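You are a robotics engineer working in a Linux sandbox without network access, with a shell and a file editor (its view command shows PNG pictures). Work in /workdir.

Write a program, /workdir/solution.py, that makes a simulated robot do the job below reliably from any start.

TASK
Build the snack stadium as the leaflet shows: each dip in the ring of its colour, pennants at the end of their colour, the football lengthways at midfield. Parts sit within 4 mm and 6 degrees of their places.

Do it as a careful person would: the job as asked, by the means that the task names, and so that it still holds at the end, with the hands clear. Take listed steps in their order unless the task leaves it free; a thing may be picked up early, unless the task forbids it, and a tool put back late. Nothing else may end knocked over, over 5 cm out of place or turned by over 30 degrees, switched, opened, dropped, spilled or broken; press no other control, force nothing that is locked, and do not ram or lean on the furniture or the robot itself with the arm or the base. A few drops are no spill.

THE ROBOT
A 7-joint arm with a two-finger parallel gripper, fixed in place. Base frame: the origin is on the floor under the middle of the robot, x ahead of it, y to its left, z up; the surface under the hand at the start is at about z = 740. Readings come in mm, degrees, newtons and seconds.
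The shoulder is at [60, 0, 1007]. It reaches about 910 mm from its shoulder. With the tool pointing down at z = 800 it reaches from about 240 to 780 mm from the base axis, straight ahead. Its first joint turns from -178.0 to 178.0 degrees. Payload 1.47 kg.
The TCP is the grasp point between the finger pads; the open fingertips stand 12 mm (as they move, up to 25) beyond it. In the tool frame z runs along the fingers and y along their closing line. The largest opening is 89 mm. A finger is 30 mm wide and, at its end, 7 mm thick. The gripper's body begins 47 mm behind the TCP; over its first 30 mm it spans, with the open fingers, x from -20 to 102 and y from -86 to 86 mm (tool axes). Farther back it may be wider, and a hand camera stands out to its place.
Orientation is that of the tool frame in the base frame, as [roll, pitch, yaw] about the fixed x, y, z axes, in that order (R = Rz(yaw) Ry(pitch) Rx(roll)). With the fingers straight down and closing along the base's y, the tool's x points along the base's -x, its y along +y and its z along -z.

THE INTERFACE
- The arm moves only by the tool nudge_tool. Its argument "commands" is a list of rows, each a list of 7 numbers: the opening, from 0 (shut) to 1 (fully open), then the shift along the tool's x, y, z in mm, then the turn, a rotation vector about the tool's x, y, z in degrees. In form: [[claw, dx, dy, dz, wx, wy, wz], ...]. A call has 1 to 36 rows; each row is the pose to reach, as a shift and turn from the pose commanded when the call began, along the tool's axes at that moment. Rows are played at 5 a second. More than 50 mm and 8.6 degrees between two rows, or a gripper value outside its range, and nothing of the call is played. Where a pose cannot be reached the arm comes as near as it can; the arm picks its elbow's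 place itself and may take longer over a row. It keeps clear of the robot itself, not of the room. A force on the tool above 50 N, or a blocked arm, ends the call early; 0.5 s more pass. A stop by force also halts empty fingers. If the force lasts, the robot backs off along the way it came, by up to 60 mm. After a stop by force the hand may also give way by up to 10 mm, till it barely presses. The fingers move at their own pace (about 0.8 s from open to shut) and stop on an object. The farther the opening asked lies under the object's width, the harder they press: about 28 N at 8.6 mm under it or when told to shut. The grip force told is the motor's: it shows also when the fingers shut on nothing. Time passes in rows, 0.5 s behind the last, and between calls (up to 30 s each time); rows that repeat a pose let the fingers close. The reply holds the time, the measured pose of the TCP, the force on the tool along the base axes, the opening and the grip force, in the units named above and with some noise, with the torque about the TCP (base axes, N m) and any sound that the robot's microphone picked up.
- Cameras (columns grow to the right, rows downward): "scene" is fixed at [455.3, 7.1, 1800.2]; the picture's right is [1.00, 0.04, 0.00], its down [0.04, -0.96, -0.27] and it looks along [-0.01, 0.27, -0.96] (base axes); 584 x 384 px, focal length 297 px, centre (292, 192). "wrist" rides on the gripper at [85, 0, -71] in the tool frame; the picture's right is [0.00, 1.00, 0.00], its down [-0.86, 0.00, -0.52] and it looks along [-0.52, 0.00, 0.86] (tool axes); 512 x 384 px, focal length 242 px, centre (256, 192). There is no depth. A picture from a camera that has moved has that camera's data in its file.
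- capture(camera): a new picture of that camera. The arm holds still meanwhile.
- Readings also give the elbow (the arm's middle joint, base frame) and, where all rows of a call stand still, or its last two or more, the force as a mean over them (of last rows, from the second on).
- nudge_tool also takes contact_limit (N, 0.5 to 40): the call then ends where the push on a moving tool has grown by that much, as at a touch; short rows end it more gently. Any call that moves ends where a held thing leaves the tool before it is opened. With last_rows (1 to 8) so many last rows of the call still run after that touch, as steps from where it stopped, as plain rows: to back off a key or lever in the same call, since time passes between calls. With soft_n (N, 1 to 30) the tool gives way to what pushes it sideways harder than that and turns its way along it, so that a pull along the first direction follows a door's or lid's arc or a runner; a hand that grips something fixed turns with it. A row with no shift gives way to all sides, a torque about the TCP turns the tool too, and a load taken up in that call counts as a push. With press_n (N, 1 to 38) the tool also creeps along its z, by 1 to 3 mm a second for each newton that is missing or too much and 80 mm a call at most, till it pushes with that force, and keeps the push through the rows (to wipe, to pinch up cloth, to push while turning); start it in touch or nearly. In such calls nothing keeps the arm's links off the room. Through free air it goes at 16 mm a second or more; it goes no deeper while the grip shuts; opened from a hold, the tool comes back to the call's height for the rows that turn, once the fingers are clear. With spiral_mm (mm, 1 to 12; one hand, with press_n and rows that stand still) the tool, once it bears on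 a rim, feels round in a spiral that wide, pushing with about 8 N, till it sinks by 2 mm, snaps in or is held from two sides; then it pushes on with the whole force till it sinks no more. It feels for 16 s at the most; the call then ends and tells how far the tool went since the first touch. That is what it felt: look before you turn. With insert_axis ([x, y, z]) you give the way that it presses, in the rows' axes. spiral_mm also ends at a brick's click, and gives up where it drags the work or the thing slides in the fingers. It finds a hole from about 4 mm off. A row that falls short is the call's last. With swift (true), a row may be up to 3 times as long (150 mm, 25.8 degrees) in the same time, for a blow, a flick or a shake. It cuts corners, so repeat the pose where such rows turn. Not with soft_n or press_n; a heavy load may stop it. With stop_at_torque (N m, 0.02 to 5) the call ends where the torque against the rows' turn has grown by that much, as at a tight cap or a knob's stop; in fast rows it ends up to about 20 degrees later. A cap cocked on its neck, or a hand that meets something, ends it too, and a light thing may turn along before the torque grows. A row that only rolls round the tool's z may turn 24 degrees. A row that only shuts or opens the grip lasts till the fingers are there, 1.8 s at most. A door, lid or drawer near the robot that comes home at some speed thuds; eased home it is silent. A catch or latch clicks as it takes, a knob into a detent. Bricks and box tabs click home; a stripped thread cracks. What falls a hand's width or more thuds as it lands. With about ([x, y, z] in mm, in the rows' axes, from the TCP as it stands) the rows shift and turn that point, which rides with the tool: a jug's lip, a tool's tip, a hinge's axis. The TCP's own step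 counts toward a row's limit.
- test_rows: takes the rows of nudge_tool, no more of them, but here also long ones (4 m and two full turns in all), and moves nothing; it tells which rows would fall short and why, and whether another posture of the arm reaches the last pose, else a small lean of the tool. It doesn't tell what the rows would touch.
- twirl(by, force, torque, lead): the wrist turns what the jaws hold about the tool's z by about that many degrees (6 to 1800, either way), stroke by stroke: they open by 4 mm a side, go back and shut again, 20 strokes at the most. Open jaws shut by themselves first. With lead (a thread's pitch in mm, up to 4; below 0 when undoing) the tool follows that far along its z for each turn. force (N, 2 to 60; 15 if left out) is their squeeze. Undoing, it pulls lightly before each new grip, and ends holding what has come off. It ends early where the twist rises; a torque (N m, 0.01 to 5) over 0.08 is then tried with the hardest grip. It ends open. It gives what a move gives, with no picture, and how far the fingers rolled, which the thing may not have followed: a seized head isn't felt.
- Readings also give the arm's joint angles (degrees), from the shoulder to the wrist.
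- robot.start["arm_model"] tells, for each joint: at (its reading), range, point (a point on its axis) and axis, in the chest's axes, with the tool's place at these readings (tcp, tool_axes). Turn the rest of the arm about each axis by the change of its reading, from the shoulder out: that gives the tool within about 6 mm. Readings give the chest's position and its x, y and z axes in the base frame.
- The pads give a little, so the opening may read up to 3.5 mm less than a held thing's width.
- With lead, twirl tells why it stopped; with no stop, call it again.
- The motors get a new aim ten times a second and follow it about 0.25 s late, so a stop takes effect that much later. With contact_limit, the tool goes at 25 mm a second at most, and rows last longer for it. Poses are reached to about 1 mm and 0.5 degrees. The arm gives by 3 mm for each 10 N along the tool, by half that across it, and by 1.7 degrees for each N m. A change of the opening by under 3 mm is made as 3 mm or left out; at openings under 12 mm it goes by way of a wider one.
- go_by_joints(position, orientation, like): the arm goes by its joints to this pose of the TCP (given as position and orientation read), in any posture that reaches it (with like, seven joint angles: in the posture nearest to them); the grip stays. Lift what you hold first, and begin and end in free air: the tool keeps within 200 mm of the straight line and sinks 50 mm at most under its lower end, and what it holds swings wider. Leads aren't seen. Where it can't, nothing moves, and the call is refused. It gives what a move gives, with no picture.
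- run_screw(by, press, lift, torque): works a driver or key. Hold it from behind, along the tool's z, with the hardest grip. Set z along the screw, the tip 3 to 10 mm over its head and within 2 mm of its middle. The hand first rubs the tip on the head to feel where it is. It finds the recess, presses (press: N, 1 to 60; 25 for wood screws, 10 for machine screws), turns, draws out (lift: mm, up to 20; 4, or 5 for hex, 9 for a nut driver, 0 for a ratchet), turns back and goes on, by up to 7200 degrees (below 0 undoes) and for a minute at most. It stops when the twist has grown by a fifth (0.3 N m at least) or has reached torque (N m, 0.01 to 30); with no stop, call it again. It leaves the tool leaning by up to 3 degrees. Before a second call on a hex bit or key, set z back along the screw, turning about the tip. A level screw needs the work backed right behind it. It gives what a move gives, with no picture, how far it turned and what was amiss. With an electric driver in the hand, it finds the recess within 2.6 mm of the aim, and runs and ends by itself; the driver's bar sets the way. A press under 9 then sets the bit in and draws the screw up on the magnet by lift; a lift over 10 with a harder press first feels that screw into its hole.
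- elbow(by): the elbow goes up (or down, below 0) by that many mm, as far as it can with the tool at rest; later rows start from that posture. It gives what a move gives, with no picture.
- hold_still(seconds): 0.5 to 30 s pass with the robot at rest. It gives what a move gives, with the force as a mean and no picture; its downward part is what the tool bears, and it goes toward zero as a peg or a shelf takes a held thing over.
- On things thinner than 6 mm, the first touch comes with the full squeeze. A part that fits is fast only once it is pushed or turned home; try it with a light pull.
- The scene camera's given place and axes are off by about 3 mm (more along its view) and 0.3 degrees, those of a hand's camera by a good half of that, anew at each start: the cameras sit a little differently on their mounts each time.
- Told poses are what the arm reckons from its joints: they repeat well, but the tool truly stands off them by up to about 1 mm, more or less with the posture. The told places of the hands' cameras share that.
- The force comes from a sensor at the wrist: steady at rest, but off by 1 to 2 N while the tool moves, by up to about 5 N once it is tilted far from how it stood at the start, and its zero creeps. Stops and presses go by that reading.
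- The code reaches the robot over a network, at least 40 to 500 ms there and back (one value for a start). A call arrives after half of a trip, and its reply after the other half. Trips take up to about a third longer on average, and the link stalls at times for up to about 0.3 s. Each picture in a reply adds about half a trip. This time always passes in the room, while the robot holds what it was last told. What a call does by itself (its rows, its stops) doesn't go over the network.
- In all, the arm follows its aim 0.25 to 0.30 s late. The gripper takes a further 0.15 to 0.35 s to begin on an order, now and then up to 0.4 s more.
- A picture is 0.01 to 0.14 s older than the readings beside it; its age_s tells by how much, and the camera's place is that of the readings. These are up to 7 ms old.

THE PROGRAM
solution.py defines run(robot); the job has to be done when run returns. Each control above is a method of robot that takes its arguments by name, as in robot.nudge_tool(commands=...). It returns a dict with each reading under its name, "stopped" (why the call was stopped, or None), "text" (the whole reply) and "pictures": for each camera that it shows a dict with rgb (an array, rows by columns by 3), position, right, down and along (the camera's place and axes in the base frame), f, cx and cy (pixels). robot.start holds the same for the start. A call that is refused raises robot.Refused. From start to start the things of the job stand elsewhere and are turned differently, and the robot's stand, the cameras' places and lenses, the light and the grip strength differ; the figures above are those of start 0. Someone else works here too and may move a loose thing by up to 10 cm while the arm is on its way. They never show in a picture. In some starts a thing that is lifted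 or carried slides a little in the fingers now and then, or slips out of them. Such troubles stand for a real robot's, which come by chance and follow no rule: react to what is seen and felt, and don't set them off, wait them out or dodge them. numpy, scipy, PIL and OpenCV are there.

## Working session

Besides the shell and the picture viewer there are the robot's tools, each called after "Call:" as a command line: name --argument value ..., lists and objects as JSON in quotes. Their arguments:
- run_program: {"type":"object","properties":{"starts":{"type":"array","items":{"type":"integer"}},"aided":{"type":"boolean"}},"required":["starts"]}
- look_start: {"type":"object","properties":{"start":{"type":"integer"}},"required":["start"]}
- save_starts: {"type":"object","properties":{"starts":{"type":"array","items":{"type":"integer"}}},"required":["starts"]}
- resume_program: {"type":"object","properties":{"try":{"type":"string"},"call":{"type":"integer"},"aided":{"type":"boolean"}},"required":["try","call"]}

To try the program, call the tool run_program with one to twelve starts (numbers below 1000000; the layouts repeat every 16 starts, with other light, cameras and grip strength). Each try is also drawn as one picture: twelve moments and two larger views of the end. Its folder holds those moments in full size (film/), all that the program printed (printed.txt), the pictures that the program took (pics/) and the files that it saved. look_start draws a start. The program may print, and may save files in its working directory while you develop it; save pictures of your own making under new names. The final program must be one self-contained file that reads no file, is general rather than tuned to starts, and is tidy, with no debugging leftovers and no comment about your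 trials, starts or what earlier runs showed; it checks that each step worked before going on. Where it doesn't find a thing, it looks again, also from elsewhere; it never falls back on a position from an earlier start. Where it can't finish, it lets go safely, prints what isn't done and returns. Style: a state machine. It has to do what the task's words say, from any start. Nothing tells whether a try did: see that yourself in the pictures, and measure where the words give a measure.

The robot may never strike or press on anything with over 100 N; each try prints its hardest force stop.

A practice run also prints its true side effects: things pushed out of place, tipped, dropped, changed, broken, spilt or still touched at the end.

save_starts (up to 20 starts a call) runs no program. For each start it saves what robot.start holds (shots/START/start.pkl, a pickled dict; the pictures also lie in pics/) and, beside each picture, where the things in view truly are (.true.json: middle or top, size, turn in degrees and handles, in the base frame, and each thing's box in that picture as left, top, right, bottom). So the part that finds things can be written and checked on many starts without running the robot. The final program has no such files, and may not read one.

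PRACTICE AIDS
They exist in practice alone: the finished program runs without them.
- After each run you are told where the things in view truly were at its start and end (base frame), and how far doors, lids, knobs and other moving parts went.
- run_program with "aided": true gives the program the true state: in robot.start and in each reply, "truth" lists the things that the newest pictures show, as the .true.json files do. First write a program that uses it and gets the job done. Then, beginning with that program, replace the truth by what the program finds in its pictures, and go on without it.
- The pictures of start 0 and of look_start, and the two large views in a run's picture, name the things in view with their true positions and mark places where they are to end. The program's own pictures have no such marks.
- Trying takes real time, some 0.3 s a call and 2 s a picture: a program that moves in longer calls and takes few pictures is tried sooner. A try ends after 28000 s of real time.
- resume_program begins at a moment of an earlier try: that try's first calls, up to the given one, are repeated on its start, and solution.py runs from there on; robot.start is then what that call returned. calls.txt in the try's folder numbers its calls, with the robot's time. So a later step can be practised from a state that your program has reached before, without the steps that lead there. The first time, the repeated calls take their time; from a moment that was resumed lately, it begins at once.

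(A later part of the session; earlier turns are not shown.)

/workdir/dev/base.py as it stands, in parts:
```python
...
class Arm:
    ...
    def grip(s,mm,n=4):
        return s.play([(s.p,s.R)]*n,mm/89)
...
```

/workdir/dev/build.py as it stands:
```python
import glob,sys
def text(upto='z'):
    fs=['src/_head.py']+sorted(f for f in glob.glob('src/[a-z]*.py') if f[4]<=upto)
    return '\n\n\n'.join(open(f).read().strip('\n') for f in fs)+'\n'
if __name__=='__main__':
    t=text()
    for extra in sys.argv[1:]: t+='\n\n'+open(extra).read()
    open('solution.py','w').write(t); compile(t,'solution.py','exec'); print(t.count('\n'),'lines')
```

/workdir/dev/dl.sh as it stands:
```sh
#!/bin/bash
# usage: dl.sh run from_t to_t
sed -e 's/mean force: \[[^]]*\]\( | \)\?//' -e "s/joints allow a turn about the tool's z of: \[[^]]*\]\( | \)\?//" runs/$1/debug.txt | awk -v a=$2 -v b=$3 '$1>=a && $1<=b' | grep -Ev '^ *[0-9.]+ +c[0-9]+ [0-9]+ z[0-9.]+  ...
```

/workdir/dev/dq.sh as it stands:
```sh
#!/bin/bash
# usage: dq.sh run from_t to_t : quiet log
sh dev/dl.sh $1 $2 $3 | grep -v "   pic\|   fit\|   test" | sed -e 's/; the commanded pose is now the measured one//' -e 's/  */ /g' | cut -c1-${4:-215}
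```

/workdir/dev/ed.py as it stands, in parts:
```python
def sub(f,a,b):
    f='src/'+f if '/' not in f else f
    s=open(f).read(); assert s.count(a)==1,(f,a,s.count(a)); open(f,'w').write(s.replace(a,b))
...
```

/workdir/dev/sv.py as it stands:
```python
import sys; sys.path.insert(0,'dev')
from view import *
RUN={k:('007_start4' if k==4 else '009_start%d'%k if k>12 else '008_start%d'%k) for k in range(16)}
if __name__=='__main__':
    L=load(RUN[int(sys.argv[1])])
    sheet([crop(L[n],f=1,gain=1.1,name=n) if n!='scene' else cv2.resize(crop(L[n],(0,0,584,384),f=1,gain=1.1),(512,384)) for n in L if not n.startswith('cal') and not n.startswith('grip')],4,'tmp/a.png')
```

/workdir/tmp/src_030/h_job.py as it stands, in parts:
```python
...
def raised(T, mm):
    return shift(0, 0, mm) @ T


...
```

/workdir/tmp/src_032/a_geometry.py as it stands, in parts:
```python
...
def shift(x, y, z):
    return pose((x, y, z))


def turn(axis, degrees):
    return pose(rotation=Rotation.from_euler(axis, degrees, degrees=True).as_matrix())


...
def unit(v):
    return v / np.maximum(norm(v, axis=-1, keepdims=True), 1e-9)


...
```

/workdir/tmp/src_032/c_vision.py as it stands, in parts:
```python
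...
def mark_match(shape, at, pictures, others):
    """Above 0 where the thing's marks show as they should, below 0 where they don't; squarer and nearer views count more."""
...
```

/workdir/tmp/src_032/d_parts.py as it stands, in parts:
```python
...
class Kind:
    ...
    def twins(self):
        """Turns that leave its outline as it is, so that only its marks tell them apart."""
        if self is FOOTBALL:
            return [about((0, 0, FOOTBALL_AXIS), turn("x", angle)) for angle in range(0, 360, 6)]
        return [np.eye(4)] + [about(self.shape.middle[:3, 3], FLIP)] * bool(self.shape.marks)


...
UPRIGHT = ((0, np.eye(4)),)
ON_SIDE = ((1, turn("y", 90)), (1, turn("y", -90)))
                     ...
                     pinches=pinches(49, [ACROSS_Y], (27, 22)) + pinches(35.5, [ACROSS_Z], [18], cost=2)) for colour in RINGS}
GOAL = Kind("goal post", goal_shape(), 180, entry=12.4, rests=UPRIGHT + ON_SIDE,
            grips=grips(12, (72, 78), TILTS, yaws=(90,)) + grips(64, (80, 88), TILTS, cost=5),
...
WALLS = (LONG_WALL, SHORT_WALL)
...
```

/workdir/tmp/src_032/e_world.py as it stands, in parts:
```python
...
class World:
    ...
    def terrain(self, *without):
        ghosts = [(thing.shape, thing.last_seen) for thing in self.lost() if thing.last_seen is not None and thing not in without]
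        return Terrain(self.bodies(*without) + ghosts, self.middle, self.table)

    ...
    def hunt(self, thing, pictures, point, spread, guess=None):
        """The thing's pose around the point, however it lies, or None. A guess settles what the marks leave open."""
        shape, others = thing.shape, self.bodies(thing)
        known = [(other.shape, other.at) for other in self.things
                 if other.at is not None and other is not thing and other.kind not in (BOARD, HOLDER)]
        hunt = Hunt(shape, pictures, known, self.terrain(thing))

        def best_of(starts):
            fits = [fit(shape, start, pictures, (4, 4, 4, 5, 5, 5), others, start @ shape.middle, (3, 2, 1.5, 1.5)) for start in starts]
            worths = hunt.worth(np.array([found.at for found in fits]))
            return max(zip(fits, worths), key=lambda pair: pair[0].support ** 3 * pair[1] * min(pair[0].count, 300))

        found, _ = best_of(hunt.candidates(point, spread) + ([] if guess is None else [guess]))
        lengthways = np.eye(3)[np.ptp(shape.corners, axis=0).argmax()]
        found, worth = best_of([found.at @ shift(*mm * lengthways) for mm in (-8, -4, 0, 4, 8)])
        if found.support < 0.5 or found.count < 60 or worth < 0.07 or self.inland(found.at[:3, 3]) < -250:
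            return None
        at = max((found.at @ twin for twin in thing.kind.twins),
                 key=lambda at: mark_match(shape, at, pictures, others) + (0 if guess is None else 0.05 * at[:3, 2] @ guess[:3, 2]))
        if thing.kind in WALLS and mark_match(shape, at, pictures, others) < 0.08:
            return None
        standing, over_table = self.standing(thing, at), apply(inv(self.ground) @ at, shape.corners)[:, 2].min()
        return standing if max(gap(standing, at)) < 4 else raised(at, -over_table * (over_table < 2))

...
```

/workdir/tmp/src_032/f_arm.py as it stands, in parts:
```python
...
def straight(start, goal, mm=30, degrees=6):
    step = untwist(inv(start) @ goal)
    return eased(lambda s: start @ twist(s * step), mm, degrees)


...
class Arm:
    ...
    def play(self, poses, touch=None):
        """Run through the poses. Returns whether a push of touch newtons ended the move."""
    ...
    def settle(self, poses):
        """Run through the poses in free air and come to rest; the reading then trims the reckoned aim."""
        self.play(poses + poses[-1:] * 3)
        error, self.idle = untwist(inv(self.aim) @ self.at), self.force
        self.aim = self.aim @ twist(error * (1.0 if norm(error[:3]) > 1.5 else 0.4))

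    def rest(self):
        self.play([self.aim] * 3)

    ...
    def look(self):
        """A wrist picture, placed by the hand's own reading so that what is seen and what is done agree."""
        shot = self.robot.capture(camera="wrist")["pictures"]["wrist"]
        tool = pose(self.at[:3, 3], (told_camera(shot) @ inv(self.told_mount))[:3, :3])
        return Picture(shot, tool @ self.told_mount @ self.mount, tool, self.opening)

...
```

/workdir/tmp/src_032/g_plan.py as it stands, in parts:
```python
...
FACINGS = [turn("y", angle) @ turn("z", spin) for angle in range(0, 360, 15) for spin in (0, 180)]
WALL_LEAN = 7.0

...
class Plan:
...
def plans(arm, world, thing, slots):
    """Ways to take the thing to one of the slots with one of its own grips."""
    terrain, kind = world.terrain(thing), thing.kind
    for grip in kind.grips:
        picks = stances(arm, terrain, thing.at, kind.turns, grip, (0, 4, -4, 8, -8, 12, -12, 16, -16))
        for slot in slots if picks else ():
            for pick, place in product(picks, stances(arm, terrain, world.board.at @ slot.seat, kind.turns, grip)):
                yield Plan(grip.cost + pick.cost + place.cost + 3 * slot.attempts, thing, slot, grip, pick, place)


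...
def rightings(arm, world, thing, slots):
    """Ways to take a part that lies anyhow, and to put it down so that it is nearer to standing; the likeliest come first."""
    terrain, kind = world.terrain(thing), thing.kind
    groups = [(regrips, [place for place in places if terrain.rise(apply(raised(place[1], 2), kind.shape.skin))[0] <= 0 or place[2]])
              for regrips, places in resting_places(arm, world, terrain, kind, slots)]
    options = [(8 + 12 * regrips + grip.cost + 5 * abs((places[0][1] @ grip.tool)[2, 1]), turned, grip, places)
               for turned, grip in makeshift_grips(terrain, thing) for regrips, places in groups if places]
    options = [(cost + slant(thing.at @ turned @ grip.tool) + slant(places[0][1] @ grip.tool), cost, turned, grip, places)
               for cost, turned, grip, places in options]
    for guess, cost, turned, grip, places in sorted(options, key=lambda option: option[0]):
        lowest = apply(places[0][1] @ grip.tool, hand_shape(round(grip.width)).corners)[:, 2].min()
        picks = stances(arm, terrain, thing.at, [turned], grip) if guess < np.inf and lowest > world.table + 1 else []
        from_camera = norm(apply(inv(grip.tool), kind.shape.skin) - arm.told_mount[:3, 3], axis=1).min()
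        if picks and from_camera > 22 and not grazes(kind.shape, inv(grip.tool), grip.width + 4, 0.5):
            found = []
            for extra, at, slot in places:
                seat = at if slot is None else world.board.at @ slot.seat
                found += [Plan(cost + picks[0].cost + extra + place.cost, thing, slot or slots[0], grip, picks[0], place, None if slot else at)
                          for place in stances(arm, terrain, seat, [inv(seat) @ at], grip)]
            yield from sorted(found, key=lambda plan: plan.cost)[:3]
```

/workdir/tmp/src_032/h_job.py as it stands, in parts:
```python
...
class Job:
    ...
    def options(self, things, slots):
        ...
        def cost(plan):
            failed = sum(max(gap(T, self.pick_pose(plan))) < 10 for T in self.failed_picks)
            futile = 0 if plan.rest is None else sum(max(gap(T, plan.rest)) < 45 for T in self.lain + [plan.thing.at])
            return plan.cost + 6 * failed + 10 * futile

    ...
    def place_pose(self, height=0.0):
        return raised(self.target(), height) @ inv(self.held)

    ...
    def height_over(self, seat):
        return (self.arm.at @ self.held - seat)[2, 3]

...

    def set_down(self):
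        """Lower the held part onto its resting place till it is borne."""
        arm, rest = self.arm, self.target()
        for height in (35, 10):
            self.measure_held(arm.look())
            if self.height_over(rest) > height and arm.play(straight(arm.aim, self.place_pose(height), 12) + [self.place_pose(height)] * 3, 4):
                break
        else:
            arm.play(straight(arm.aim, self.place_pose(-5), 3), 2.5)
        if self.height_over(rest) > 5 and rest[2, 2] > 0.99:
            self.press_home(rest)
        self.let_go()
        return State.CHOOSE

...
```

```bash
cd /workdir && ls runs/032_start17; cat dev/harness.py; cat dev/lib.py
```

```text
calls.txt
debug.txt
film
film.png
log.pkl
pics
printed.txt
snaps.pkl
solution.py
# ---- development harness
import pickle as _pk, time as _tm, traceback as _tb
np.set_printoptions(precision=2, suppress=True, linewidth=200)
_LOG=[]; _ST={'state':'','job':None,'t':0}; _out=open('debug.txt','w')
def _p(*a): print('%6.1f'%_ST['t'],*a,file=_out,flush=True)
class _R:
    def __init__(s,r): s.r=r; s.start=r.start; s.Refused=r.Refused; s.n=0
    def __getattr__(s,name):
        def call(**kw):
            a=getattr(s.r,name)(**kw); s.n+=1; _ST['t']=a.get('time',_ST['t']); j=_ST['job']
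            if name=='capture':
                c=a['pictures'][kw['camera']]
                _LOG.append(dict(kind='pic',n=s.n,t=_ST['t'],state=_ST['state'],shot=dict(c,rgb=cv2.imencode('.png',c['rgb'])[1]),truth=a.get('truth'),pos=j.arm.at[:3,3],opening=j.arm.opening,mount=j.arm.mount,told=j.arm.told_mount,held=j.held,table=j.world.table,
                    cur=j.world.things.index(j.plan.thing) if j.plan else None,things=[(t.kind.name,t.at,t.slot is not None) for t in j.world.things]))
                _p('   pic',len(_LOG)-1,'call',s.n)
            elif name=='test_rows':
                if a.get('would fall short'): _p('   test:',a['text'][:200])
            elif name=='nudge_tool':
                extra=[l for l in a['text'].split('\n') if l.split(':')[0] not in('time','position','orientation','ft_force','ft_torque','opening','grasp_force','joint angles','elbow','chest position','chest axes','mean force',"joints allow a turn about the tool's z of")]
                if _ST['state'] in('insert','grasp','release','set_down') or extra:
                    e=''
                    if j.held is not None and _ST['state'] in('insert','set_down'):
                        T=pose(a['position'],Rotation.from_euler('xyz',a['orientation'],degrees=True).as_matrix()); e=untwist(inv(j.target())@T@j.held)
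                        e=str(e)+' F%s M%s'%(j.target()[:3,:3].T@a['ft_force'],j.target()[:3,:3].T@a['ft_torque'])
                    else: e='z%.1f F%s M%s'%(a['position'][2],a['ft_force'],a['ft_torque'])
                    _p('   c%d'%s.n,len(kw['commands']),''.join(k[:2]+str(round(v,1)) for k,v in kw.items() if k not in('commands','insert_axis')),e,'w%.1f g%.0f'%(a['opening'],a['grasp_force']),' | '.join(extra).replace('the force on the tool changed by as much as was asked; the commanded pose now lies on the row\'s line, as far along as the tool got','TOUCH')[:250])
            return a
        return call
import copy as _cp, os as _os
_SN={}
def _snap(j,name):
    W=j.world; pl=j.plan; ix=W.things.index
    if j.arm.robot.n not in _SN or name not in('finish',): _SN[j.arm.robot.n]=dict(state=name,aim=j.arm.aim,claw=j.arm.claw,mount=j.arm.mount,told=j.arm.told_mount,shoulder=j.arm.shoulder,ground=W.ground,middle=W.middle,
      things=[(None if t.base is None else ix(t.base),t.local,t.last_seen,None if t.slot is None else j.slots.index(t.slot)) for t in W.things],
      plan=None if pl is None else (ix(pl.thing),j.slots.index(pl.slot),(pl.grip.tool,pl.grip.width,pl.grip.cost),vars(pl.pick),vars(pl.place),pl.grip.makeshift,pl.rest),unsure=[t.unsure for t in W.things],footprints=W.footprints,held=j.held,source=j.source,calibrated=j.calibrated,rack=[T for _,T in W.rack])
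def _restore(robot,d):
    st=dict(robot.start); st.update(d['start']); robot=_R(robot); robot.start=dict(d['start'],**{k:v for k,v in robot.start.items() if k not in('pictures','arm_model')}); robot.n=d['n']
    j=Job(robot); W=j.world; j.arm.aim,j.arm.claw,j.arm.mount,j.arm.told_mount,j.arm.shoulder=d['aim'],d['claw'],d['mount'],d['told'],d['shoulder']; W.ground,W.middle=d['ground'],d['middle']
    for t,(b,l,s,k) in zip(W.things,d['things']): t.base,t.local,t.last_seen,t.slot=None if b is None else W.things[b],l,s,None if k is None else j.slots[k]
    if d['plan']: a,b,g,p,q,m,r=(*d['plan'],False,None)[:7]; j.plan=Plan(0,W.things[a],j.slots[b],Grip(*g,m),Stance(**p),Stance(**q),r)
    for t,u in zip(W.things,d.get('unsure',[])): t.unsure=u
    W.footprints=d.get('footprints') or d['feet']
    W.rack=[(RACK_BAY,T) for T in d.get('rack',[])]; j.held,j.source,j.calibrated,j.surveys=d['held'],d['source'],d['calibrated'],1; _ST['job']=j
    return j
_STOP=lambda j,name: False
def _wrap(name):
    f=getattr(Job,name)
    def g(self):
        _snap(self,name)
        if _STOP(self,name): return State.END
        _ST['state']=name; _ST['job']=self; t0=_tm.process_time(); _p(name.upper(),'call',self.arm.robot.n,*([np.round(self.arm.joints).astype(int)] if name in('choose','unwind','release') else [])); r=f(self); pl=self.plan
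        if name=='choose' and r is State.APPROACH:
            _p('  ',pl.slot,'cost %.1f grip %.1f pick %.1f place %.1f open %d/%d'%(pl.cost,pl.grip.cost,pl.pick.cost,pl.place.cost,pl.pick.opening,pl.place.opening),'at',pl.grip.tool[:3,3],'w',round(pl.grip.width),'REST %s u%s'%(pl.rest[:3,3].round(),pl.rest[:3,2]) if pl.rest is not None else '','back',pl.pick.back,pl.place.back,'pick',self.arm.polar(self.pick_pose()).round(),'place',self.arm.polar(self.target()@pl.grip.tool).round(),'cpu %.1f'%(_tm.process_time()-t0))
        if name in('survey','search','locate'): _p('   lost',[t.kind.name for t in self.world.lost()],'cpu %.1f'%(_tm.process_time()-t0))
        if name=='calibrate': _p('   mount',untwist(self.arm.mount),'table',self.world.table)
        if name=='verify' and pl.thing.at is not None: _p('   placed',pl.thing.kind.name,untwist(inv(self.world.board.at@pl.slot.seat@pl.place.turned)@pl.thing.at),'OK' if pl.thing.slot else 'BAD')
        if name=='inspect':
            for t in self.world.things:
                if t.slot: _p('   final',t.kind.name,np.round(self.misplacement(t,t.slot),1))
        return r
    setattr(Job,name,g)
for _s in State:
    if _s is not State.END: _wrap(_s.name.lower())
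_measure=World.measure
def _m(self,thing,start,*a,**k):
    f,p=_measure(self,thing,start,*a,**k); j=_ST['job']
    if _ST['state'] not in('survey','locate') and (f.count>=25 and f.support<.45 or _ST['state'] in('verify','align','inspect','search') or j.plan and thing is j.plan.thing): _p('     fit',thing.kind.name,'s%.2f p%.2f n%d'%(f.support,p,f.count),untwist(inv(start)@f.at))
    return f,p
World.measure=_m
_mh=Job.measure_held
def _h(self,picture):
    k=self.plan.thing.kind; h=self.held; r=_mh(self,picture); f=fit(k.shape,picture.tool@h,[picture],(1,.6,1,.2,.5,k.wobble),frame=picture.tool,reaches=(3,2,1.5,1.5)); _p('     held s%.2f n%d'%(f.support,f.count),untwist(inv(picture.tool)@f.at@inv(h)),'SLID %s'%untwist(inv(h)@self.held) if max(gap(h,self.held))>.01 else ''); return r
Job.measure_held=_h
_hunt=World.hunt
def _hu(self,thing,pictures,point,spread,guess=None):
    t0=_tm.process_time(); T=_hunt(self,thing,pictures,point,spread,guess)
    _p('     hunt',thing.kind.name,spread,'pics',len(pictures),None if T is None else '%s u%s marks %s'%((T@thing.shape.middle)[:3,3].round(1),T[:3,2],np.round([mark_match(thing.shape,T@w,pictures,self.bodies(thing)) for w in thing.kind.twins[:2]],2)),'cpu %.0f'%(_tm.process_time()-t0),[(np.round(q['centre'],1).tolist(),q.get('tilt')) for q in (_LOG[-1]['truth'] or []) if T is not None and norm(q['centre']-(T@thing.shape.middle)[:3,3])<25]); return T
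World.hunt=_hu
_print=print
def print(*a,**k):
    if 'file' not in k: _p('!!',*a)
    _print(*a,**k)
def run(robot):
    try:
        if '_RESUME' in globals(): j=_restore(robot,_RESUME); _go(j,State[_RESUME['state'].upper()])
        else: Job(_R(robot)).work()
    except Exception: print(_tb.format_exc())
    finally: _pk.dump(_LOG,open('log.pkl','wb')); _pk.dump(_SN,open('snaps.pkl','wb'))
def _go(j,state): j.work(state)
import sys,pickle,time; sys.path.insert(0,'dev'); sys.path.insert(0,'tmp')
import build
open('tmp/sol.py','w').write(build.text())
from sol import *
from sv import RUN,load,sheet,crop
np.set_printoptions(precision=2,suppress=True,linewidth=170)
def pic(c,mount=np.eye(4),name=''):
    return Picture(c) if c['rgb'].shape[1]!=512 else Picture(c,mount,c['at'],c['opening'])
def draw(p,bodies,others=(),box=None,k=2,gain=1.3,pad=12,maxs=640):
    uvs=[visible_edges(s,T,p,[b for b in list(bodies)+list(others) if b[1] is not T])[1] for s,T in bodies]; uv=np.concatenate(uvs)
    if box=='auto' and len(uv):
        lo=np.maximum(uv.min(0)-pad,0).astype(int); hi=(uv.max(0)+pad).astype(int); k=min(8,maxs/(hi-lo).max())
    else: lo=np.array([0,0]); hi=np.array(p.image.shape[1::-1])
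    im=np.clip(p.image[lo[1]:hi[1],lo[0]:hi[0],::-1]*gain,0,255).astype(np.uint8); im=cv2.resize(im,None,fx=k,fy=k,interpolation=cv2.INTER_CUBIC)
    for u in (uv-lo+.5)*k-.5: cv2.circle(im,tuple(np.round(u).astype(int)),1 if k>1.5 else 0,(255,0,255),-1)
    return im
def dims(make,par,free,views,reaches=(3,2,1.5,1.5,1.2),refit=None):
    """views: list of [pictures, T, others]; refit: spread for the pose of each view"""
    par=dict(par)
    for reach in reaches:
        s=make(**par); S=[make(**dict(par,**{k:par[k]+1e-3})) for k in free]; H=np.eye(len(free))*.05; g=np.zeros(len(free)); res=[]
        for v in views:
            if len(v)==3: v.append(v[1])
            if refit is not None: v[1]=fit(s,v[1],v[0],refit,v[2],reaches=(reach,),prior=v[3]).at
            T=v[1]; JJ=[];RR=[];WW=[]
            for p in v[0]:
                pts,uv,n=visible_edges(s,T,p,v[2])
                if not len(pts): continue
                e=apply(inv(T),p.eye); P0=apply(T,s.outline(e)[0]); idx=norm(P0[None]-pts[:,None],axis=2).argmin(1)
                o,st=nearest_edges(p,uv,n,reach); cols=[]
                for q in S:
                    P1=apply(T,q.outline(e)[0]); j=idx if len(P1)==len(P0) else None
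                    if j is None: raise Exception('count')
                    cols.append(((p.project(P1[j])-uv)*n).sum(1)*1e3)
                if refit is not None:
                    for i in range(6): cols.append(((p.project(apply(T@twist(np.eye(6)[i]*1e-3)@inv(T),pts))-uv)*n).sum(1)*1e3)
                JJ.append(np.array(cols).T); RR.append(o); WW.append(np.clip((st-2)/12,0,1)/(1+(o/(.4*reach))**2)**2); res+=list(o[st>8])
            if not JJ: continue
            J,r,w=map(np.concatenate,(JJ,RR,WW)); h=J.T@(J*w[:,None]); b=J.T@(w*r); m=len(free)
            if refit is not None:
                K=inv(h[m:,m:]+np.diag(1/np.square(refit))); H+=h[:m,:m]-h[:m,m:]@K@h[m:,:m]; g+=b[:m]
            else: H+=h; g+=b
        d=np.linalg.solve(H,g)*1.3
        for k,x in zip(free,d): par[k]+=x
    print('med %.2f n %d'%(np.median(np.abs(res)),len(res)),' '.join('%s=%.2f(%.2f)'%(k,par[k],x) for k,x in zip(free,np.sqrt(np.diag(inv(H)))*.5)))
    return par
def log(run): return pickle.load(open(f'runs/{run}/log.pkl','rb'))
KINDS={k.name:k for k in [BOARD,LEAFLET,HOLDER,GOAL,FOOTBALL,TOWER,LONG_WALL,SHORT_WALL,SCOREBOARD,*DIPS.values(),*PENNANTS.values()]}
def lpic(e,mount=None):
    shot=dict(e['shot'],rgb=cv2.imdecode(e['shot']['rgb'],1)); tool=told_camera(shot)@inv(e['told'])
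    if 'pos' in e: tool[:3,3]=e['pos']
    return Picture(shot,tool@e['told']@(e['mount'] if mount is None else mount),tool,e['opening'])
def lbodies(e): return [(KINDS[n].shape,T) for n,T,_ in e['things'] if T is not None]
class _FakeRobot:
    Refused=Exception
    def __init__(s): s.start=pickle.load(open('shots/0/start.pkl','rb'))
def snaps(run): return pickle.load(open(f'runs/{run}/snaps.pkl','rb'))
def job(run,n):
    d=snaps(run)[n]; j=Job(_FakeRobot()); W=j.world
    j.arm.aim,j.arm.claw,j.arm.mount,j.arm.told_mount,j.arm.shoulder=d['aim'],d['claw'],d['mount'],d['told'],d['shoulder']; j.arm.at=j.arm.aim; W.ground,W.middle=d['ground'],d['middle']
    for t,(b,l,s,k) in zip(W.things,d['things']): t.base,t.local,t.last_seen,t.slot=None if b is None else W.things[b],l,s,None if k is None else j.slots[k]
    if d['plan']: a,b,g,p,q,m,r=(*d['plan'],False,None)[:7]; j.plan=Plan(0,W.things[a],j.slots[b],Grip(*g,m),Stance(**p),Stance(**q),r)
    W.footprints=d.get('footprints') or feet(run)
    W.rack=[(RACK_BAY,T) for T in d.get('rack',[])]; j.held,j.source=d['held'],d['source']; return j
def feet(run):
    S=snaps(run); d=next(S[n] for n in sorted(S) if S[n]['state']=='choose'); W=World(leaflet_steps(),d['middle'])
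    if run[-6:]=='start8' and run[:3]!='026': return feet('026_start8')
    if run[-7:]=='start10' and run[:3]!='026': return feet('026_start10')
    return [apply(s,t.shape.corners[t.shape.corners[:,2]<3] if t.kind not in WALLS else [(0,0,0)]) for t,(b,l,s,k) in zip(W.things,d['things']) if s is not None]
```

```bash
cd /workdir && cat tmp/v.py; grep "   pic" runs/032_start17/debug.txt | awk '$1>1195 && $1<1245' | tr '\n' ';'; sh dev/dq.sh 032_start17 1990 2160 200 | grep -v " c[0-9]" | head -50
```

```text
import sys; sys.path.insert(0,'dev')
from lib import *
# usage: v.py run i j ... [raw]
run=sys.argv[1]; L=log(run); raw='raw' in sys.argv; ims=[]
for a in sys.argv[2:]:
    if a=='raw': continue
    if '_' in a: run=a; L=log(run); continue
    e=L[int(a)]; p=lpic(e); b=[(KINDS[n].shape,p.tool@e['held'] if e['held'] is not None and k==e['cur'] else T) for k,(n,T,_) in enumerate(e['things']) if T is not None]
    im=draw(p,b,k=1.5) if not raw and b else cv2.resize(np.clip(p.image[...,::-1]*1.3,0,255).astype(np.uint8),None,fx=1.5,fy=1.5,interpolation=cv2.INTER_CUBIC)
    cv2.putText(im,a,(5,25),0,.8,(0,255,255),2); ims.append(cv2.resize(im,(768,576)))
while len(ims)%2 and len(ims)>1: ims.append(ims[0]*0)
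cv2.imwrite('tmp/o.png',np.vstack([np.hstack(ims[i:i+2]) for i in range(0,len(ims),2)]))
1196.8    pic 150 call 544;1201.4    pic 151 call 546;1220.5    pic 152 call 554;1226.2    pic 153 call 557;1231.5    pic 154 call 560;1237.3    pic 155 call 563;1243.1    pic 156 call 566;1994.4 held s0.90 n159 [-0.05 -0.09 0.21 -0.06 -0.11 -0.07] SLID [-0.53 -0.07 -0.05 -0.06 0.12 -0.12]
2006.3 CHOOSE call 892 [ 20 -22 7 144 18 38 -33]
2006.3 EXAMINE call 892
2036.8 hunt short wall 25 pics 5 None cpu 4 []
2036.8 CHOOSE call 908 [ -3 -10 21 116 9 74 86]
2036.8 SEARCH call 908
2067.8 hunt short wall 70 pics 5 None cpu 5 []
2067.8 hunt short wall 170 pics 5 None cpu 7 []
2067.8 lost ['short wall'] cpu 13.1
2067.8 SURVEY call 924
2125.0 lost ['short wall'] cpu 0.8
2125.0 LOCATE call 947
2125.0 hunt short wall 250 pics 11 None cpu 19 []
2125.0 lost ['short wall'] cpu 22.7
2125.0 CHOOSE call 947 [ 22 -10 -17 128 -6 29 4]
2125.0 UNWIND call 947 [ 22 -10 -17 128 -6 29 4]
2151.9 CHOOSE call 949 [ 5 -15 0 114 0 81 0]
2151.9 FINISH call 949
2153.5 !! Not done: the short wall at (150, 0) on the board
2153.5 !! Not done: the scoreboard at (0, 110) on the board
2153.5 !! Not done: the blue pennant at (-150, 110) on the board
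2153.5 !! Not done: the orange pennant at (150, 110) on the board
2153.5 !! Not done: the orange pennant at (150, -110) on the board
2153.5 !! Not done: the blue pennant at (-150, -110) on the board
```

```bash
cd /workdir && python tmp/v.py 032_start17 151 152 154 156 && sh dev/dq.sh 032_start17 1880 2006 220 | grep -v " c[0-9]" | grep "wall at\|hunt"
```

```text
1949.6 hunt short wall 25 pics 5 [440.9 220.6 834.8] u[ 0.75 -0.66 -0. ] marks [ 0.48 -0.58] cpu 4 [([441.0, 220.0, 836.0], 90)]
1949.6 the short wall at (150, 0) on the board cost 16.0 grip 0.0 pick 1.1 place 1.1 open 78/78 at [ 8.95 5.17 29. ] w 58 REST [416. 235. 836.] u[ 0.73 -0.68 -0. ] back 0 0 pick [ 30. 437. 845. 19. 0. -17.] place [ 30. 4
```

View /workdir/tmp/o.png

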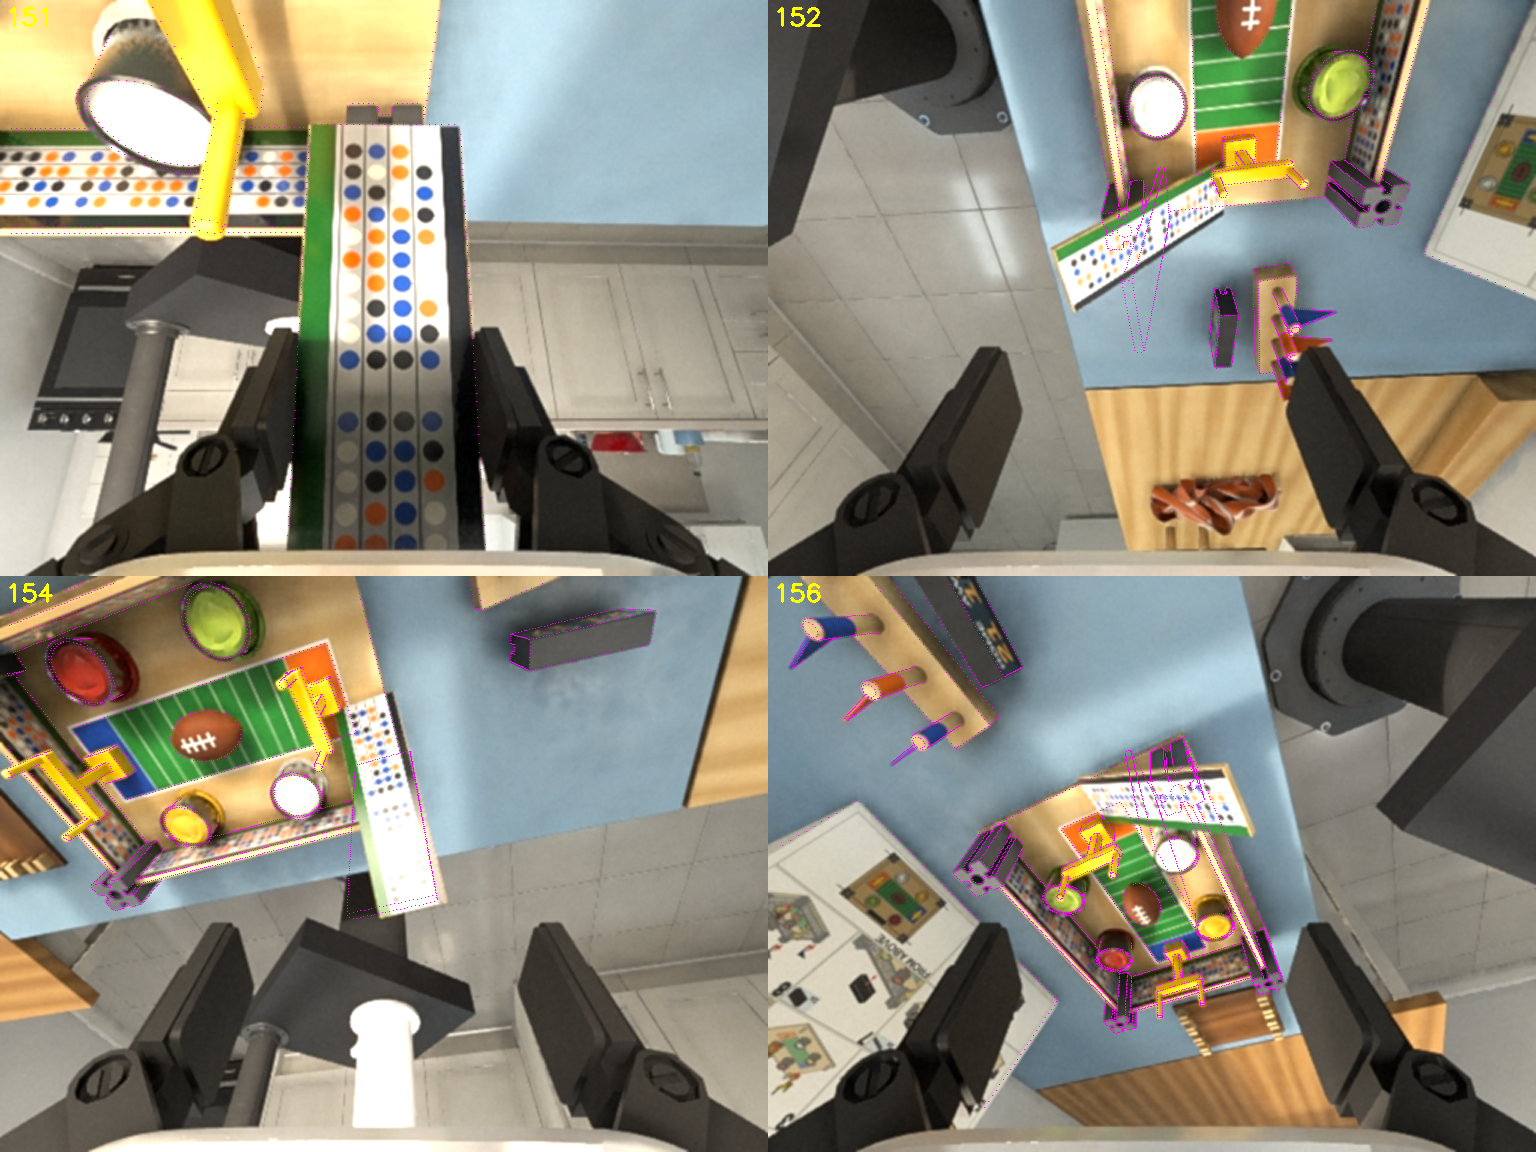

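```bash
cd /workdir && cat > dev/ds.sh <<'EOF'
#!/bin/bash
# usage: ds.sh run t0 t1 [width]: plans, hunts and troubles only
sh dev/dq.sh $1 $2 $3 ${4:-200} | grep " the .* at (\|hunt\|!!\|placed\|lost\|UNWIND" | sed -e 's/ on the board//' -e 's/ grip .* open/ open/' -e 's/ cpu [0-9.]*//'
EOF
sh dev/ds.sh 032_start23 1215 2490 | head -60; echo; sh dev/ds.sh 032_start24 1090 1670 | head -40
```

```text
1219.2 !! SCRIPTED DROP long wall 1
1221.2 !! Interrupted in CARRY: scripted
1261.4 hunt long wall 70 pics 5 [563.9 416.1 776.4] u[-0. -0. 1.] marks [ 0.11 -0.27] [([564.0, 415.0, 777.0], 0)]
1261.4 lost []
1299.2 hunt long wall 25 pics 5 None []
1334.9 hunt long wall 70 pics 5 [563.9 415.9 776.4] u[-0. -0. 1.] marks [ 0.1 -0.25] [([564.0, 415.0, 777.0], 0)]
1334.9 lost []
1373.2 hunt long wall 25 pics 5 None []
1409.5 hunt long wall 70 pics 5 [563.9 415.9 776.4] u[-0. -0. 1.] marks [ 0.11 -0.26] [([564.0, 415.0, 777.0], 0)]
1409.5 lost []
1448.0 hunt long wall 25 pics 5 None []
1484.6 hunt long wall 70 pics 5 [564. 416. 776.4] u[-0. -0. 1.] marks [ 0.1 -0.24] [([564.0, 415.0, 777.0], 0)]
1484.6 lost []
1522.1 hunt long wall 25 pics 5 None []
1558.1 hunt long wall 70 pics 5 [563.9 415.9 776.4] u[-0. -0. 1.] marks [ 0.11 -0.26] [([564.0, 415.0, 777.0], 0)]
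1558.1 lost []
1595.3 hunt long wall 25 pics 5 None []
1630.3 hunt long wall 70 pics 5 [564.1 416. 776.4] u[-0. -0. 1.] marks [ 0.1 -0.25] [([564.0, 415.0, 777.0], 0)]
1630.3 lost []
1667.8 hunt long wall 25 pics 5 None []
1703.7 hunt long wall 70 pics 5 [563.8 415.8 776.4] u[-0. -0. 1.] marks [ 0.11 -0.26] [([564.0, 415.0, 777.0], 0)]
1703.7 lost []
1741.9 hunt long wall 25 pics 5 None []
1777.8 hunt long wall 70 pics 5 [563.9 415.8 776.4] u[-0. -0. 1.] marks [ 0.11 -0.26] [([564.0, 415.0, 777.0], 0)]
1777.8 lost []
1815.5 hunt long wall 25 pics 5 None []
1851.0 hunt long wall 70 pics 5 [563.8 416. 776.4] u[-0. -0. 1.] marks [ 0.12 -0.27] [([564.0, 415.0, 777.0], 0)]
1851.0 lost []
1888.8 hunt long wall 25 pics 5 None []
1924.7 hunt long wall 70 pics 5 [564.1 415.9 776.4] u[-0. -0. 1.] marks [ 0.11 -0.27] [([564.0, 415.0, 777.0], 0)]
1924.7 lost []
1962.6 hunt long wall 25 pics 5 None []
1998.0 hunt long wall 70 pics 5 [563.9 415.9 776.4] u[-0. -0. 1.] marks [ 0.11 -0.26] [([564.0, 415.0, 777.0], 0)]
1998.0 lost []
2035.4 hunt long wall 25 pics 5 None []
2070.8 hunt long wall 70 pics 5 [564. 415.8 776.4] u[-0. -0. 1.] marks [ 0.11 -0.27] [([564.0, 415.0, 777.0], 0)]
2070.8 lost []
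2108.0 hunt long wall 25 pics 5 None []
2143.4 hunt long wall 70 pics 5 [564. 416. 776.4] u[-0. -0. 1.] marks [ 0.11 -0.27] [([564.0, 415.0, 777.0], 0)]
2143.4 lost []
2180.6 hunt long wall 25 pics 5 None []
2216.2 hunt long wall 70 pics 5 [563.9 415.8 776.4] u[-0. -0. 1.] marks [ 0.11 -0.26] [([564.0, 415.0, 777.0], 0)]
2216.2 lost []
2253.6 hunt long wall 25 pics 5 None []
2289.6 hunt long wall 70 pics 5 [563.9 416.1 776.4] u[-0. -0. 1.] marks [ 0.1 -0.25] [([564.0, 415.0, 777.0], 0)]
2289.6 lost []
2327.2 hunt long wall 25 pics 5 None []
2363.2 hunt long wall 70 pics 5 [564. 416. 776.4] u[-0. -0. 1.] marks [ 0.11 -0.27] [([564.0, 415.0, 777.0], 0)]
2363.2 lost []
2401.2 hunt long wall 25 pics 5 None []
2436.5 hunt long wall 70 pics 5 [564. 415.9 776.4] u[-0. -0. 1.] marks [ 0.11 -0.25] [([564.0, 415.0, 777.0], 0)]
2436.5 lost []
2474.3 hunt long wall 25 pics 5 None []
2481.2 !! Not done: the long wall at (0, -110)
2481.2 !! Not done: the short wall at (150, 0)
2481.2 !! Not done: the short wall at (-150, 0)
2481.2 !! Not done: the scoreboard at (0, 110)
2481.2 !! Not done: the blue pennant at (-150, 110)
2481.2 !! Not done: the orange pennant at (150, 110)
2481.2 !! Not done: the orange pennant at (150, -110)

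1098.9 !! SCRIPTED DROP long wall 9
1102.5 !! Interrupted in CARRY: scripted
1144.4 hunt long wall 70 pics 5 [168. 589.8 767.8] u[-0.86 0.52 -0.03] marks [ 2.05 -2.06] [([169.0, 590.0, 767.0], 90)]
1144.4 lost []
1184.0 hunt long wall 25 pics 5 [167.9 589.8 767.2] u[-0.86 0.52 -0.03] marks [ 2.38 -2.48] [([169.0, 590.0, 767.0], 90)]
1184.0 the long wall at (0, 110) cost 14.6 open 78/78 at [ 6.18 14.66 29. ] w 58 REST [184. 352. 889.] u[-0.75 0.66 0. ] back 0 0 pick [ 80. 594. 782. -20. -2.
1280.0 hunt long wall 25 pics 5 [130.3 354.3 836.6] u[-0.56 0.83 -0.05] marks [ 2.3 -2.4] [([130.0, 355.0, 835.0], 92)]
1280.0 the long wall at (0, 110) cost 16.1 open 78/78 at [ 5.05 22.02 29. ] w 58 REST [184. 352. 889.] u[-0.75 0.66 0. ] back 0 0 pick [ 79. 361. 859. -44. -3.
1376.8 hunt long wall 25 pics 5 None []
1412.9 hunt long wall 70 pics 5 None []
1412.9 hunt long wall 170 pics 5 None []
1412.9 lost ['long wall']
1480.6 lost ['long wall']
1480.6 hunt long wall 250 pics 11 None []
1480.6 lost ['long wall']
1480.6 the short wall at (150, 0) cost 7.6 open 26/26 at [11.89 -0. 57.59] w 6 back 0 0 pick [ 85. 642. 806. -48. 0. -15.] place [ 32. 466. 809. 16. -0. -15.] 
1584.1 placed short wall [-0.25 0.78 -0.05 -0.01 0.02 -0.02] OK
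1584.1 the short wall at (-150, 0) cost 6.8 open 26/20 at [13.33 -0. 57.88] w 6 back 0 0 pick [ 87. 673. 806. -50. 0. -8.] place [ 69. 480. 810. -21. 0. -8.] c
1658.3 placed short wall [-0.73 -0.03 -0.05 -0. 0.02 0.37] OK
1658.3 UNWIND call 665 [ 93 5 -23 132 -2 35 23]
1666.7 !! Not done: the long wall at (0, 110)
1666.7 !! Not done: the scoreboard at (0, 110)
1666.7 !! Not done: the blue pennant at (-150, 110)
1666.7 !! Not done: the orange pennant at (150, 110)
1666.7 !! Not done: the orange pennant at (150, -110)
1666.7 !! Not done: the blue pennant at (-150, -110)
```

```bash
cd /workdir && sh dev/ds.sh 032_start22 280 362 260| head; sh dev/dq.sh 032_start22 300 312; sh dev/dq.sh 032_start24 1205 1245 200; grep "   pic" runs/032_start22/debug.txt | awk '$1>295' | tr '\n' ';'
```

```text
 287.5 placed goal post [ 0. -0.32 0.03 0.03 0.14 -0.54] OK
 287.5 the goal post at (113, 0) cost 12.4 open 39/32 at [-0. -6.88 69.83] w 12 back 0 0 pick [ 21. 821. 808. 43. -10. -35.] place [ 31. 542. 821. 14. 0. -35.]
 305.9 !! SCRIPTED DROP goal post 6
 308.5 !! Interrupted in CARRY: scripted
 327.6 hunt goal post 70 pics 3 [885.8 302.3 767.2] u[ 0.95 -0.13 0.29] marks [0.] [([887.0, 302.0, 768.0], 73)]
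 327.6 lost []
 347.8 hunt goal post 25 pics 3 [886.6 302.1 769.7] u[ 0.95 -0.13 0.29] marks [0.] [([887.0, 302.0, 768.0], 73)]
 347.8 UNWIND call 176 [-22 75 60 57 -7 39 -70]
 359.8 !! Not done: the goal post at (113, 0)
 359.8 !! Not done: the football at (0, 0)
 301.8 GRASP call 150
 304.0 c151 4 z808.3 F[-0.4, -1.4, -0.9] M[0.26, -0.13, 0.04] w12.0 g28 
 305.9 c152 5 co5 z838.1 F[-0.5, -1.4, -1.3] M[0.22, -0.12, 0.04] w12.0 g28 
 305.9 !! SCRIPTED DROP goal post 6
 308.5 !! Interrupted in CARRY: scripted
 308.5 RECOVER call 153
1209.9 GRASP call 502
1212.9 c503 4 z782.1 F[0.1, 0.1, 0.8] M[-0.09, 0.09, 0.01] w62.4 g0 
1215.5 c504 8 co2.5 z776.7 F[0.0, -0.1, 1.1] M[-0.08, 0.09, 0.01] w62.4 g0 
1217.1 c505 3 z778.0 F[0.0, -0.1, 0.9] M[-0.07, 0.08, 0.01] w62.4 g0 
1219.4 c506 4 z778.1 F[0.1, 0.1, 1.4] M[-0.12, 0.08, -0.01] w58.0 g24 
1221.7 c507 5 co5 z808.3 F[-0.1, 0.0, 0.3] M[-0.08, 0.07, -0.02] w58.0 g24 
1221.7 CARRY call 507
1228.3 SET_DOWN call 508
1228.3 held s0.87 n169 [-0.11 -0.12 0.35 0.14 0.22 -0.23] SLID [-0.12 -0.69 0.08 -0.65 0.29 -0.27]
1233.8 c510 13 co4 [34.44 4.1 -0.18 0.01 -0.1 -0.02] F[ 0.4 0.06 -1.06] M[-0.1 0.13 -0.09] w58.0 g24 
1233.8 held s0.90 n169 [-0.1 -0.01 -0.26 0. 0.07 0.03] 
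1237.2 c512 7 co4 [ 9.18 1.35 -0.38 0.01 -0.1 -0.02] F[ 0.43 -0.21 -0.76] M[-0.06 0.11 -0.13] w58.0 g24 
1239.4 c513 8 co2.5 [ 1.01 0.66 -0.62 0.01 -0.1 -0.02] F[ 1.03 -0.21 -0.83] M[-0.09 0.13 -0.11] w58.0 g24 stopped in row 6: TOUCH
1241.7 c514 4 z897.9 F[0.5, -0.9, 0.8] M[0.17, 0.04, -0.08] w78.0 g0 
 296.2    pic 47 call 147; 301.8    pic 48 call 150; 319.8    pic 49 call 160; 323.8    pic 50 call 163; 327.6    pic 51 call 166; 340.0    pic 52 call 170; 343.9    pic 53 call 173; 347.8    pic 54 call 176;
```

View /workdir/runs/032_start22/film.png

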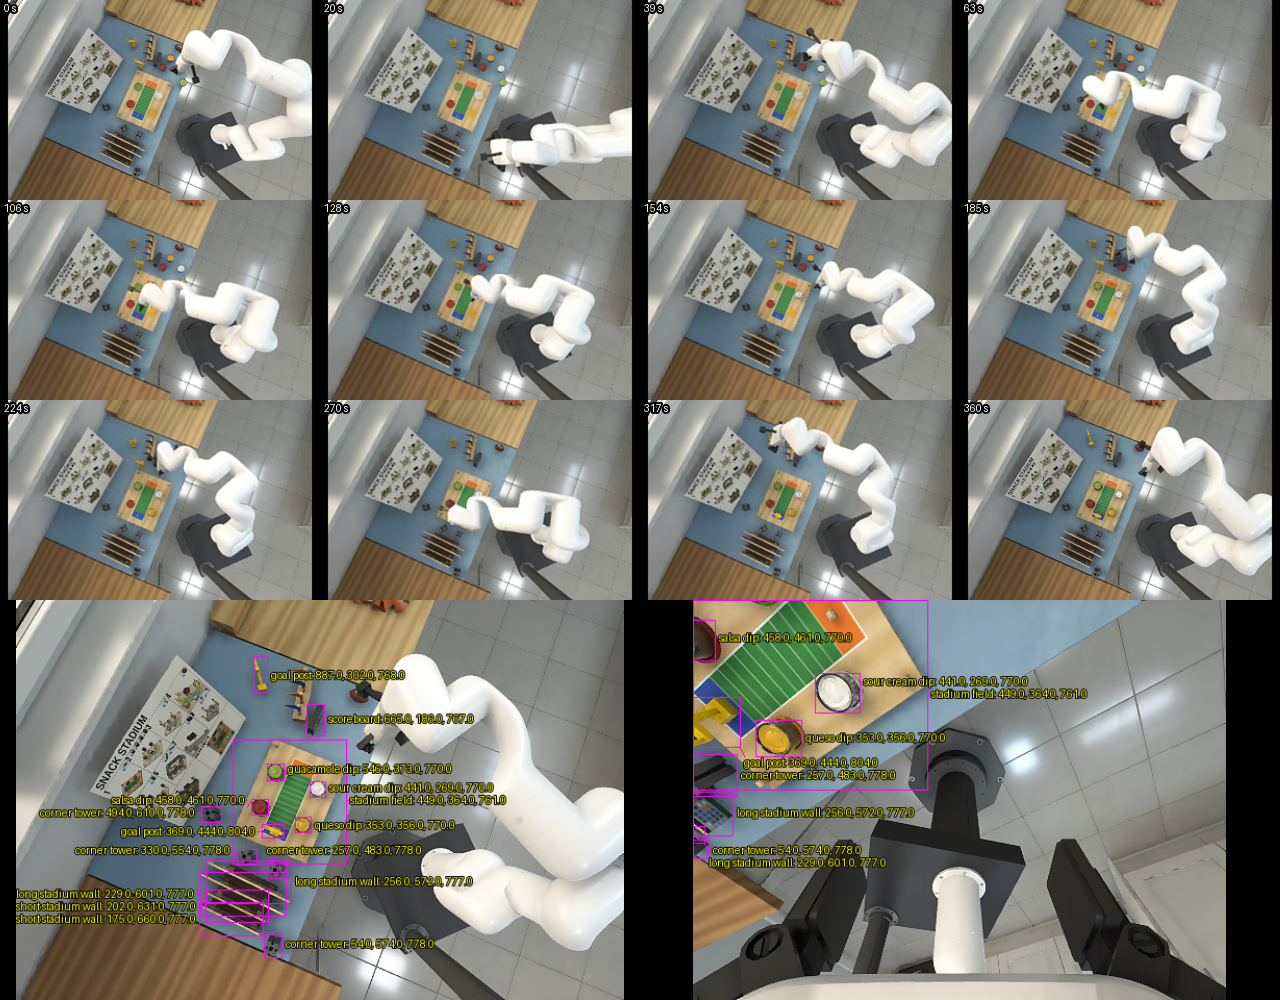

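```bash
cd /workdir && PYTHONPATH=dev python - <<'EOF'
from ed import *
sub('src/g_plan.py','WALL_LEAN = 7.0','WALL_LEAN = 4.5')
sub('src/g_plan.py','yield Plan(grip.cost + pick.cost + place.cost + 3 * slot.attempts, thing','yield Plan(grip.cost + pick.cost + place.cost, thing')
sub('src/g_plan.py','thing, slot or slots[0], grip','thing, slot or freshest, grip')
sub('src/g_plan.py','''    terrain, kind = world.terrain(thing), thing.kind
    groups =''','''    terrain, kind, freshest = world.terrain(thing), thing.kind, min(slots, key=lambda slot: slot.attempts)
    groups =''')
sub('src/h_job.py','return plan.cost + 6 * failed + 10 * futile','return plan.cost + 3 * plan.slot.attempts + 6 * failed + 10 * futile')
sub('src/d_parts.py','entry=12.4, rests=UPRIGHT + ON_SIDE,','entry=12.4, rests=UPRIGHT + ON_SIDE + ((1.3, turn("x", 73)),),')
sub('src/e_world.py','''        at = max((found.at @ twin for twin in thing.kind.twins),
                 key=lambda at: mark_match(shape, at, pictures, others) + (0 if guess is None else 0.05 * at[:3, 2] @ guess[:3, 2]))
        if thing.kind in WALLS and mark_match(shape, at, pictures, others) < 0.08:
            return None
''','''        twins = found.at @ np.array(thing.kind.twins)
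        marks = np.array([mark_match(shape, at, pictures, others) for at in twins])
        if thing.kind in WALLS and np.ptp(marks) < 0.15:
            return None
        at = twins[np.argmax(marks + (0 if guess is None else 0.05 * twins[:, :3, 2] @ guess[:3, 2]))]
''')
sub('src/h_job.py','''        else:
            arm.play(straight(arm.aim, self.place_pose(-5), 3), 2.5)
''','''        else:
            if self.plan.thing.kind in WALLS and abs(rest[2, 0]) > 0.9:
                self.close_up(rest)
            arm.play(straight(arm.aim, raised(arm.aim, -5 - self.height_over(rest)), 2), 2.5)
''')
sub('src/h_job.py','''    def set_down(self):''','''    def close_up(self, rest):
        """Bring a wall that is to stand on end up to its tower, so that it has no way to fall."""
        arm, toward = self.arm, unit(rest[:3, 0] * rest[2, 0] * (1, 1, 0))
        arm.settle(straight(arm.aim, self.place_pose(5), 2))
        if arm.play(straight(arm.aim, shift(*9 * toward) @ arm.aim, 0.7), 1.8):
            arm.settle([shift(*-0.5 * toward) @ arm.aim])

    def set_down(self):''')
EOF
cat dev/resume.py; cat > tmp/watch.py <<'EOF'
# pictures right after the jaws open in SET_DOWN
_sj=Arm.set_jaws
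def _set(self,o):
    _sj(self,o)
    if _ST['state']=='set_down':
        for k in range(2): self.look(); self.rest()
Arm.set_jaws=_set
EOF
grep -n "CHOOSE" runs/032_start24/debug.txt | awk '$2>1180 && $2<1190'; grep "CHOOSE" runs/032_start24/debug.txt | awk '$1>1180 && $1<1190'; grep "CHOOSE" runs/032_start22/debug.txt | tail -3
echo "_STOP=lambda j,name: name=='choose' and (_ST['t']>1700 or sum(t.kind in WALLS and t.slot is not None for t in j.world.things)>=4)" > tmp/st.py
python dev/resume.py 032_start17 527 tmp/watch.py tmp/st.py
```

```text
"""usage: resume.py RUN CALL [extra.py]: builds solution.py that carries on from that snapshot"""
import sys,pickle,base64,zlib,re; sys.path.insert(0,'dev'); import build, numpy as np
run,n=sys.argv[1],int(sys.argv[2]); d=pickle.load(open(f'runs/{run}/snaps.pkl','rb'))[n]
s=pickle.load(open('shots/0/start.pkl','rb'))
s={k:v for k,v in s.items() if k!='truth'}
for c in s['pictures'].values(): c['rgb']=np.zeros_like(c['rgb'])
from lib import feet
if not d.get('footprints'): d['feet']=feet(run)
d['start']=s; d['n']=n
t=build.text()+'\n\n'+open('dev/harness.py').read()+'\nimport base64,zlib\n_RESUME=_pk.loads(zlib.decompress(base64.b64decode(%r)))\n'%base64.b64encode(zlib.compress(pickle.dumps(d)))
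for f in sys.argv[3:]: t+='\n'+open(f).read()
open('solution.py','w').write(t); compile(t,'solution.py','exec'); print('resume',d['state'],n)
1184.0 CHOOSE call 493 [74 24 -1 86  6 70 91]
 327.6 CHOOSE call 166 [ 90  44 -56 103 -32  31  97]
 347.8 CHOOSE call 176 [-22  75  60  57  -7  39 -70]
 358.0 CHOOSE call 178 [ 13 -15   1 114   0  81   0]
resume choose 527
```

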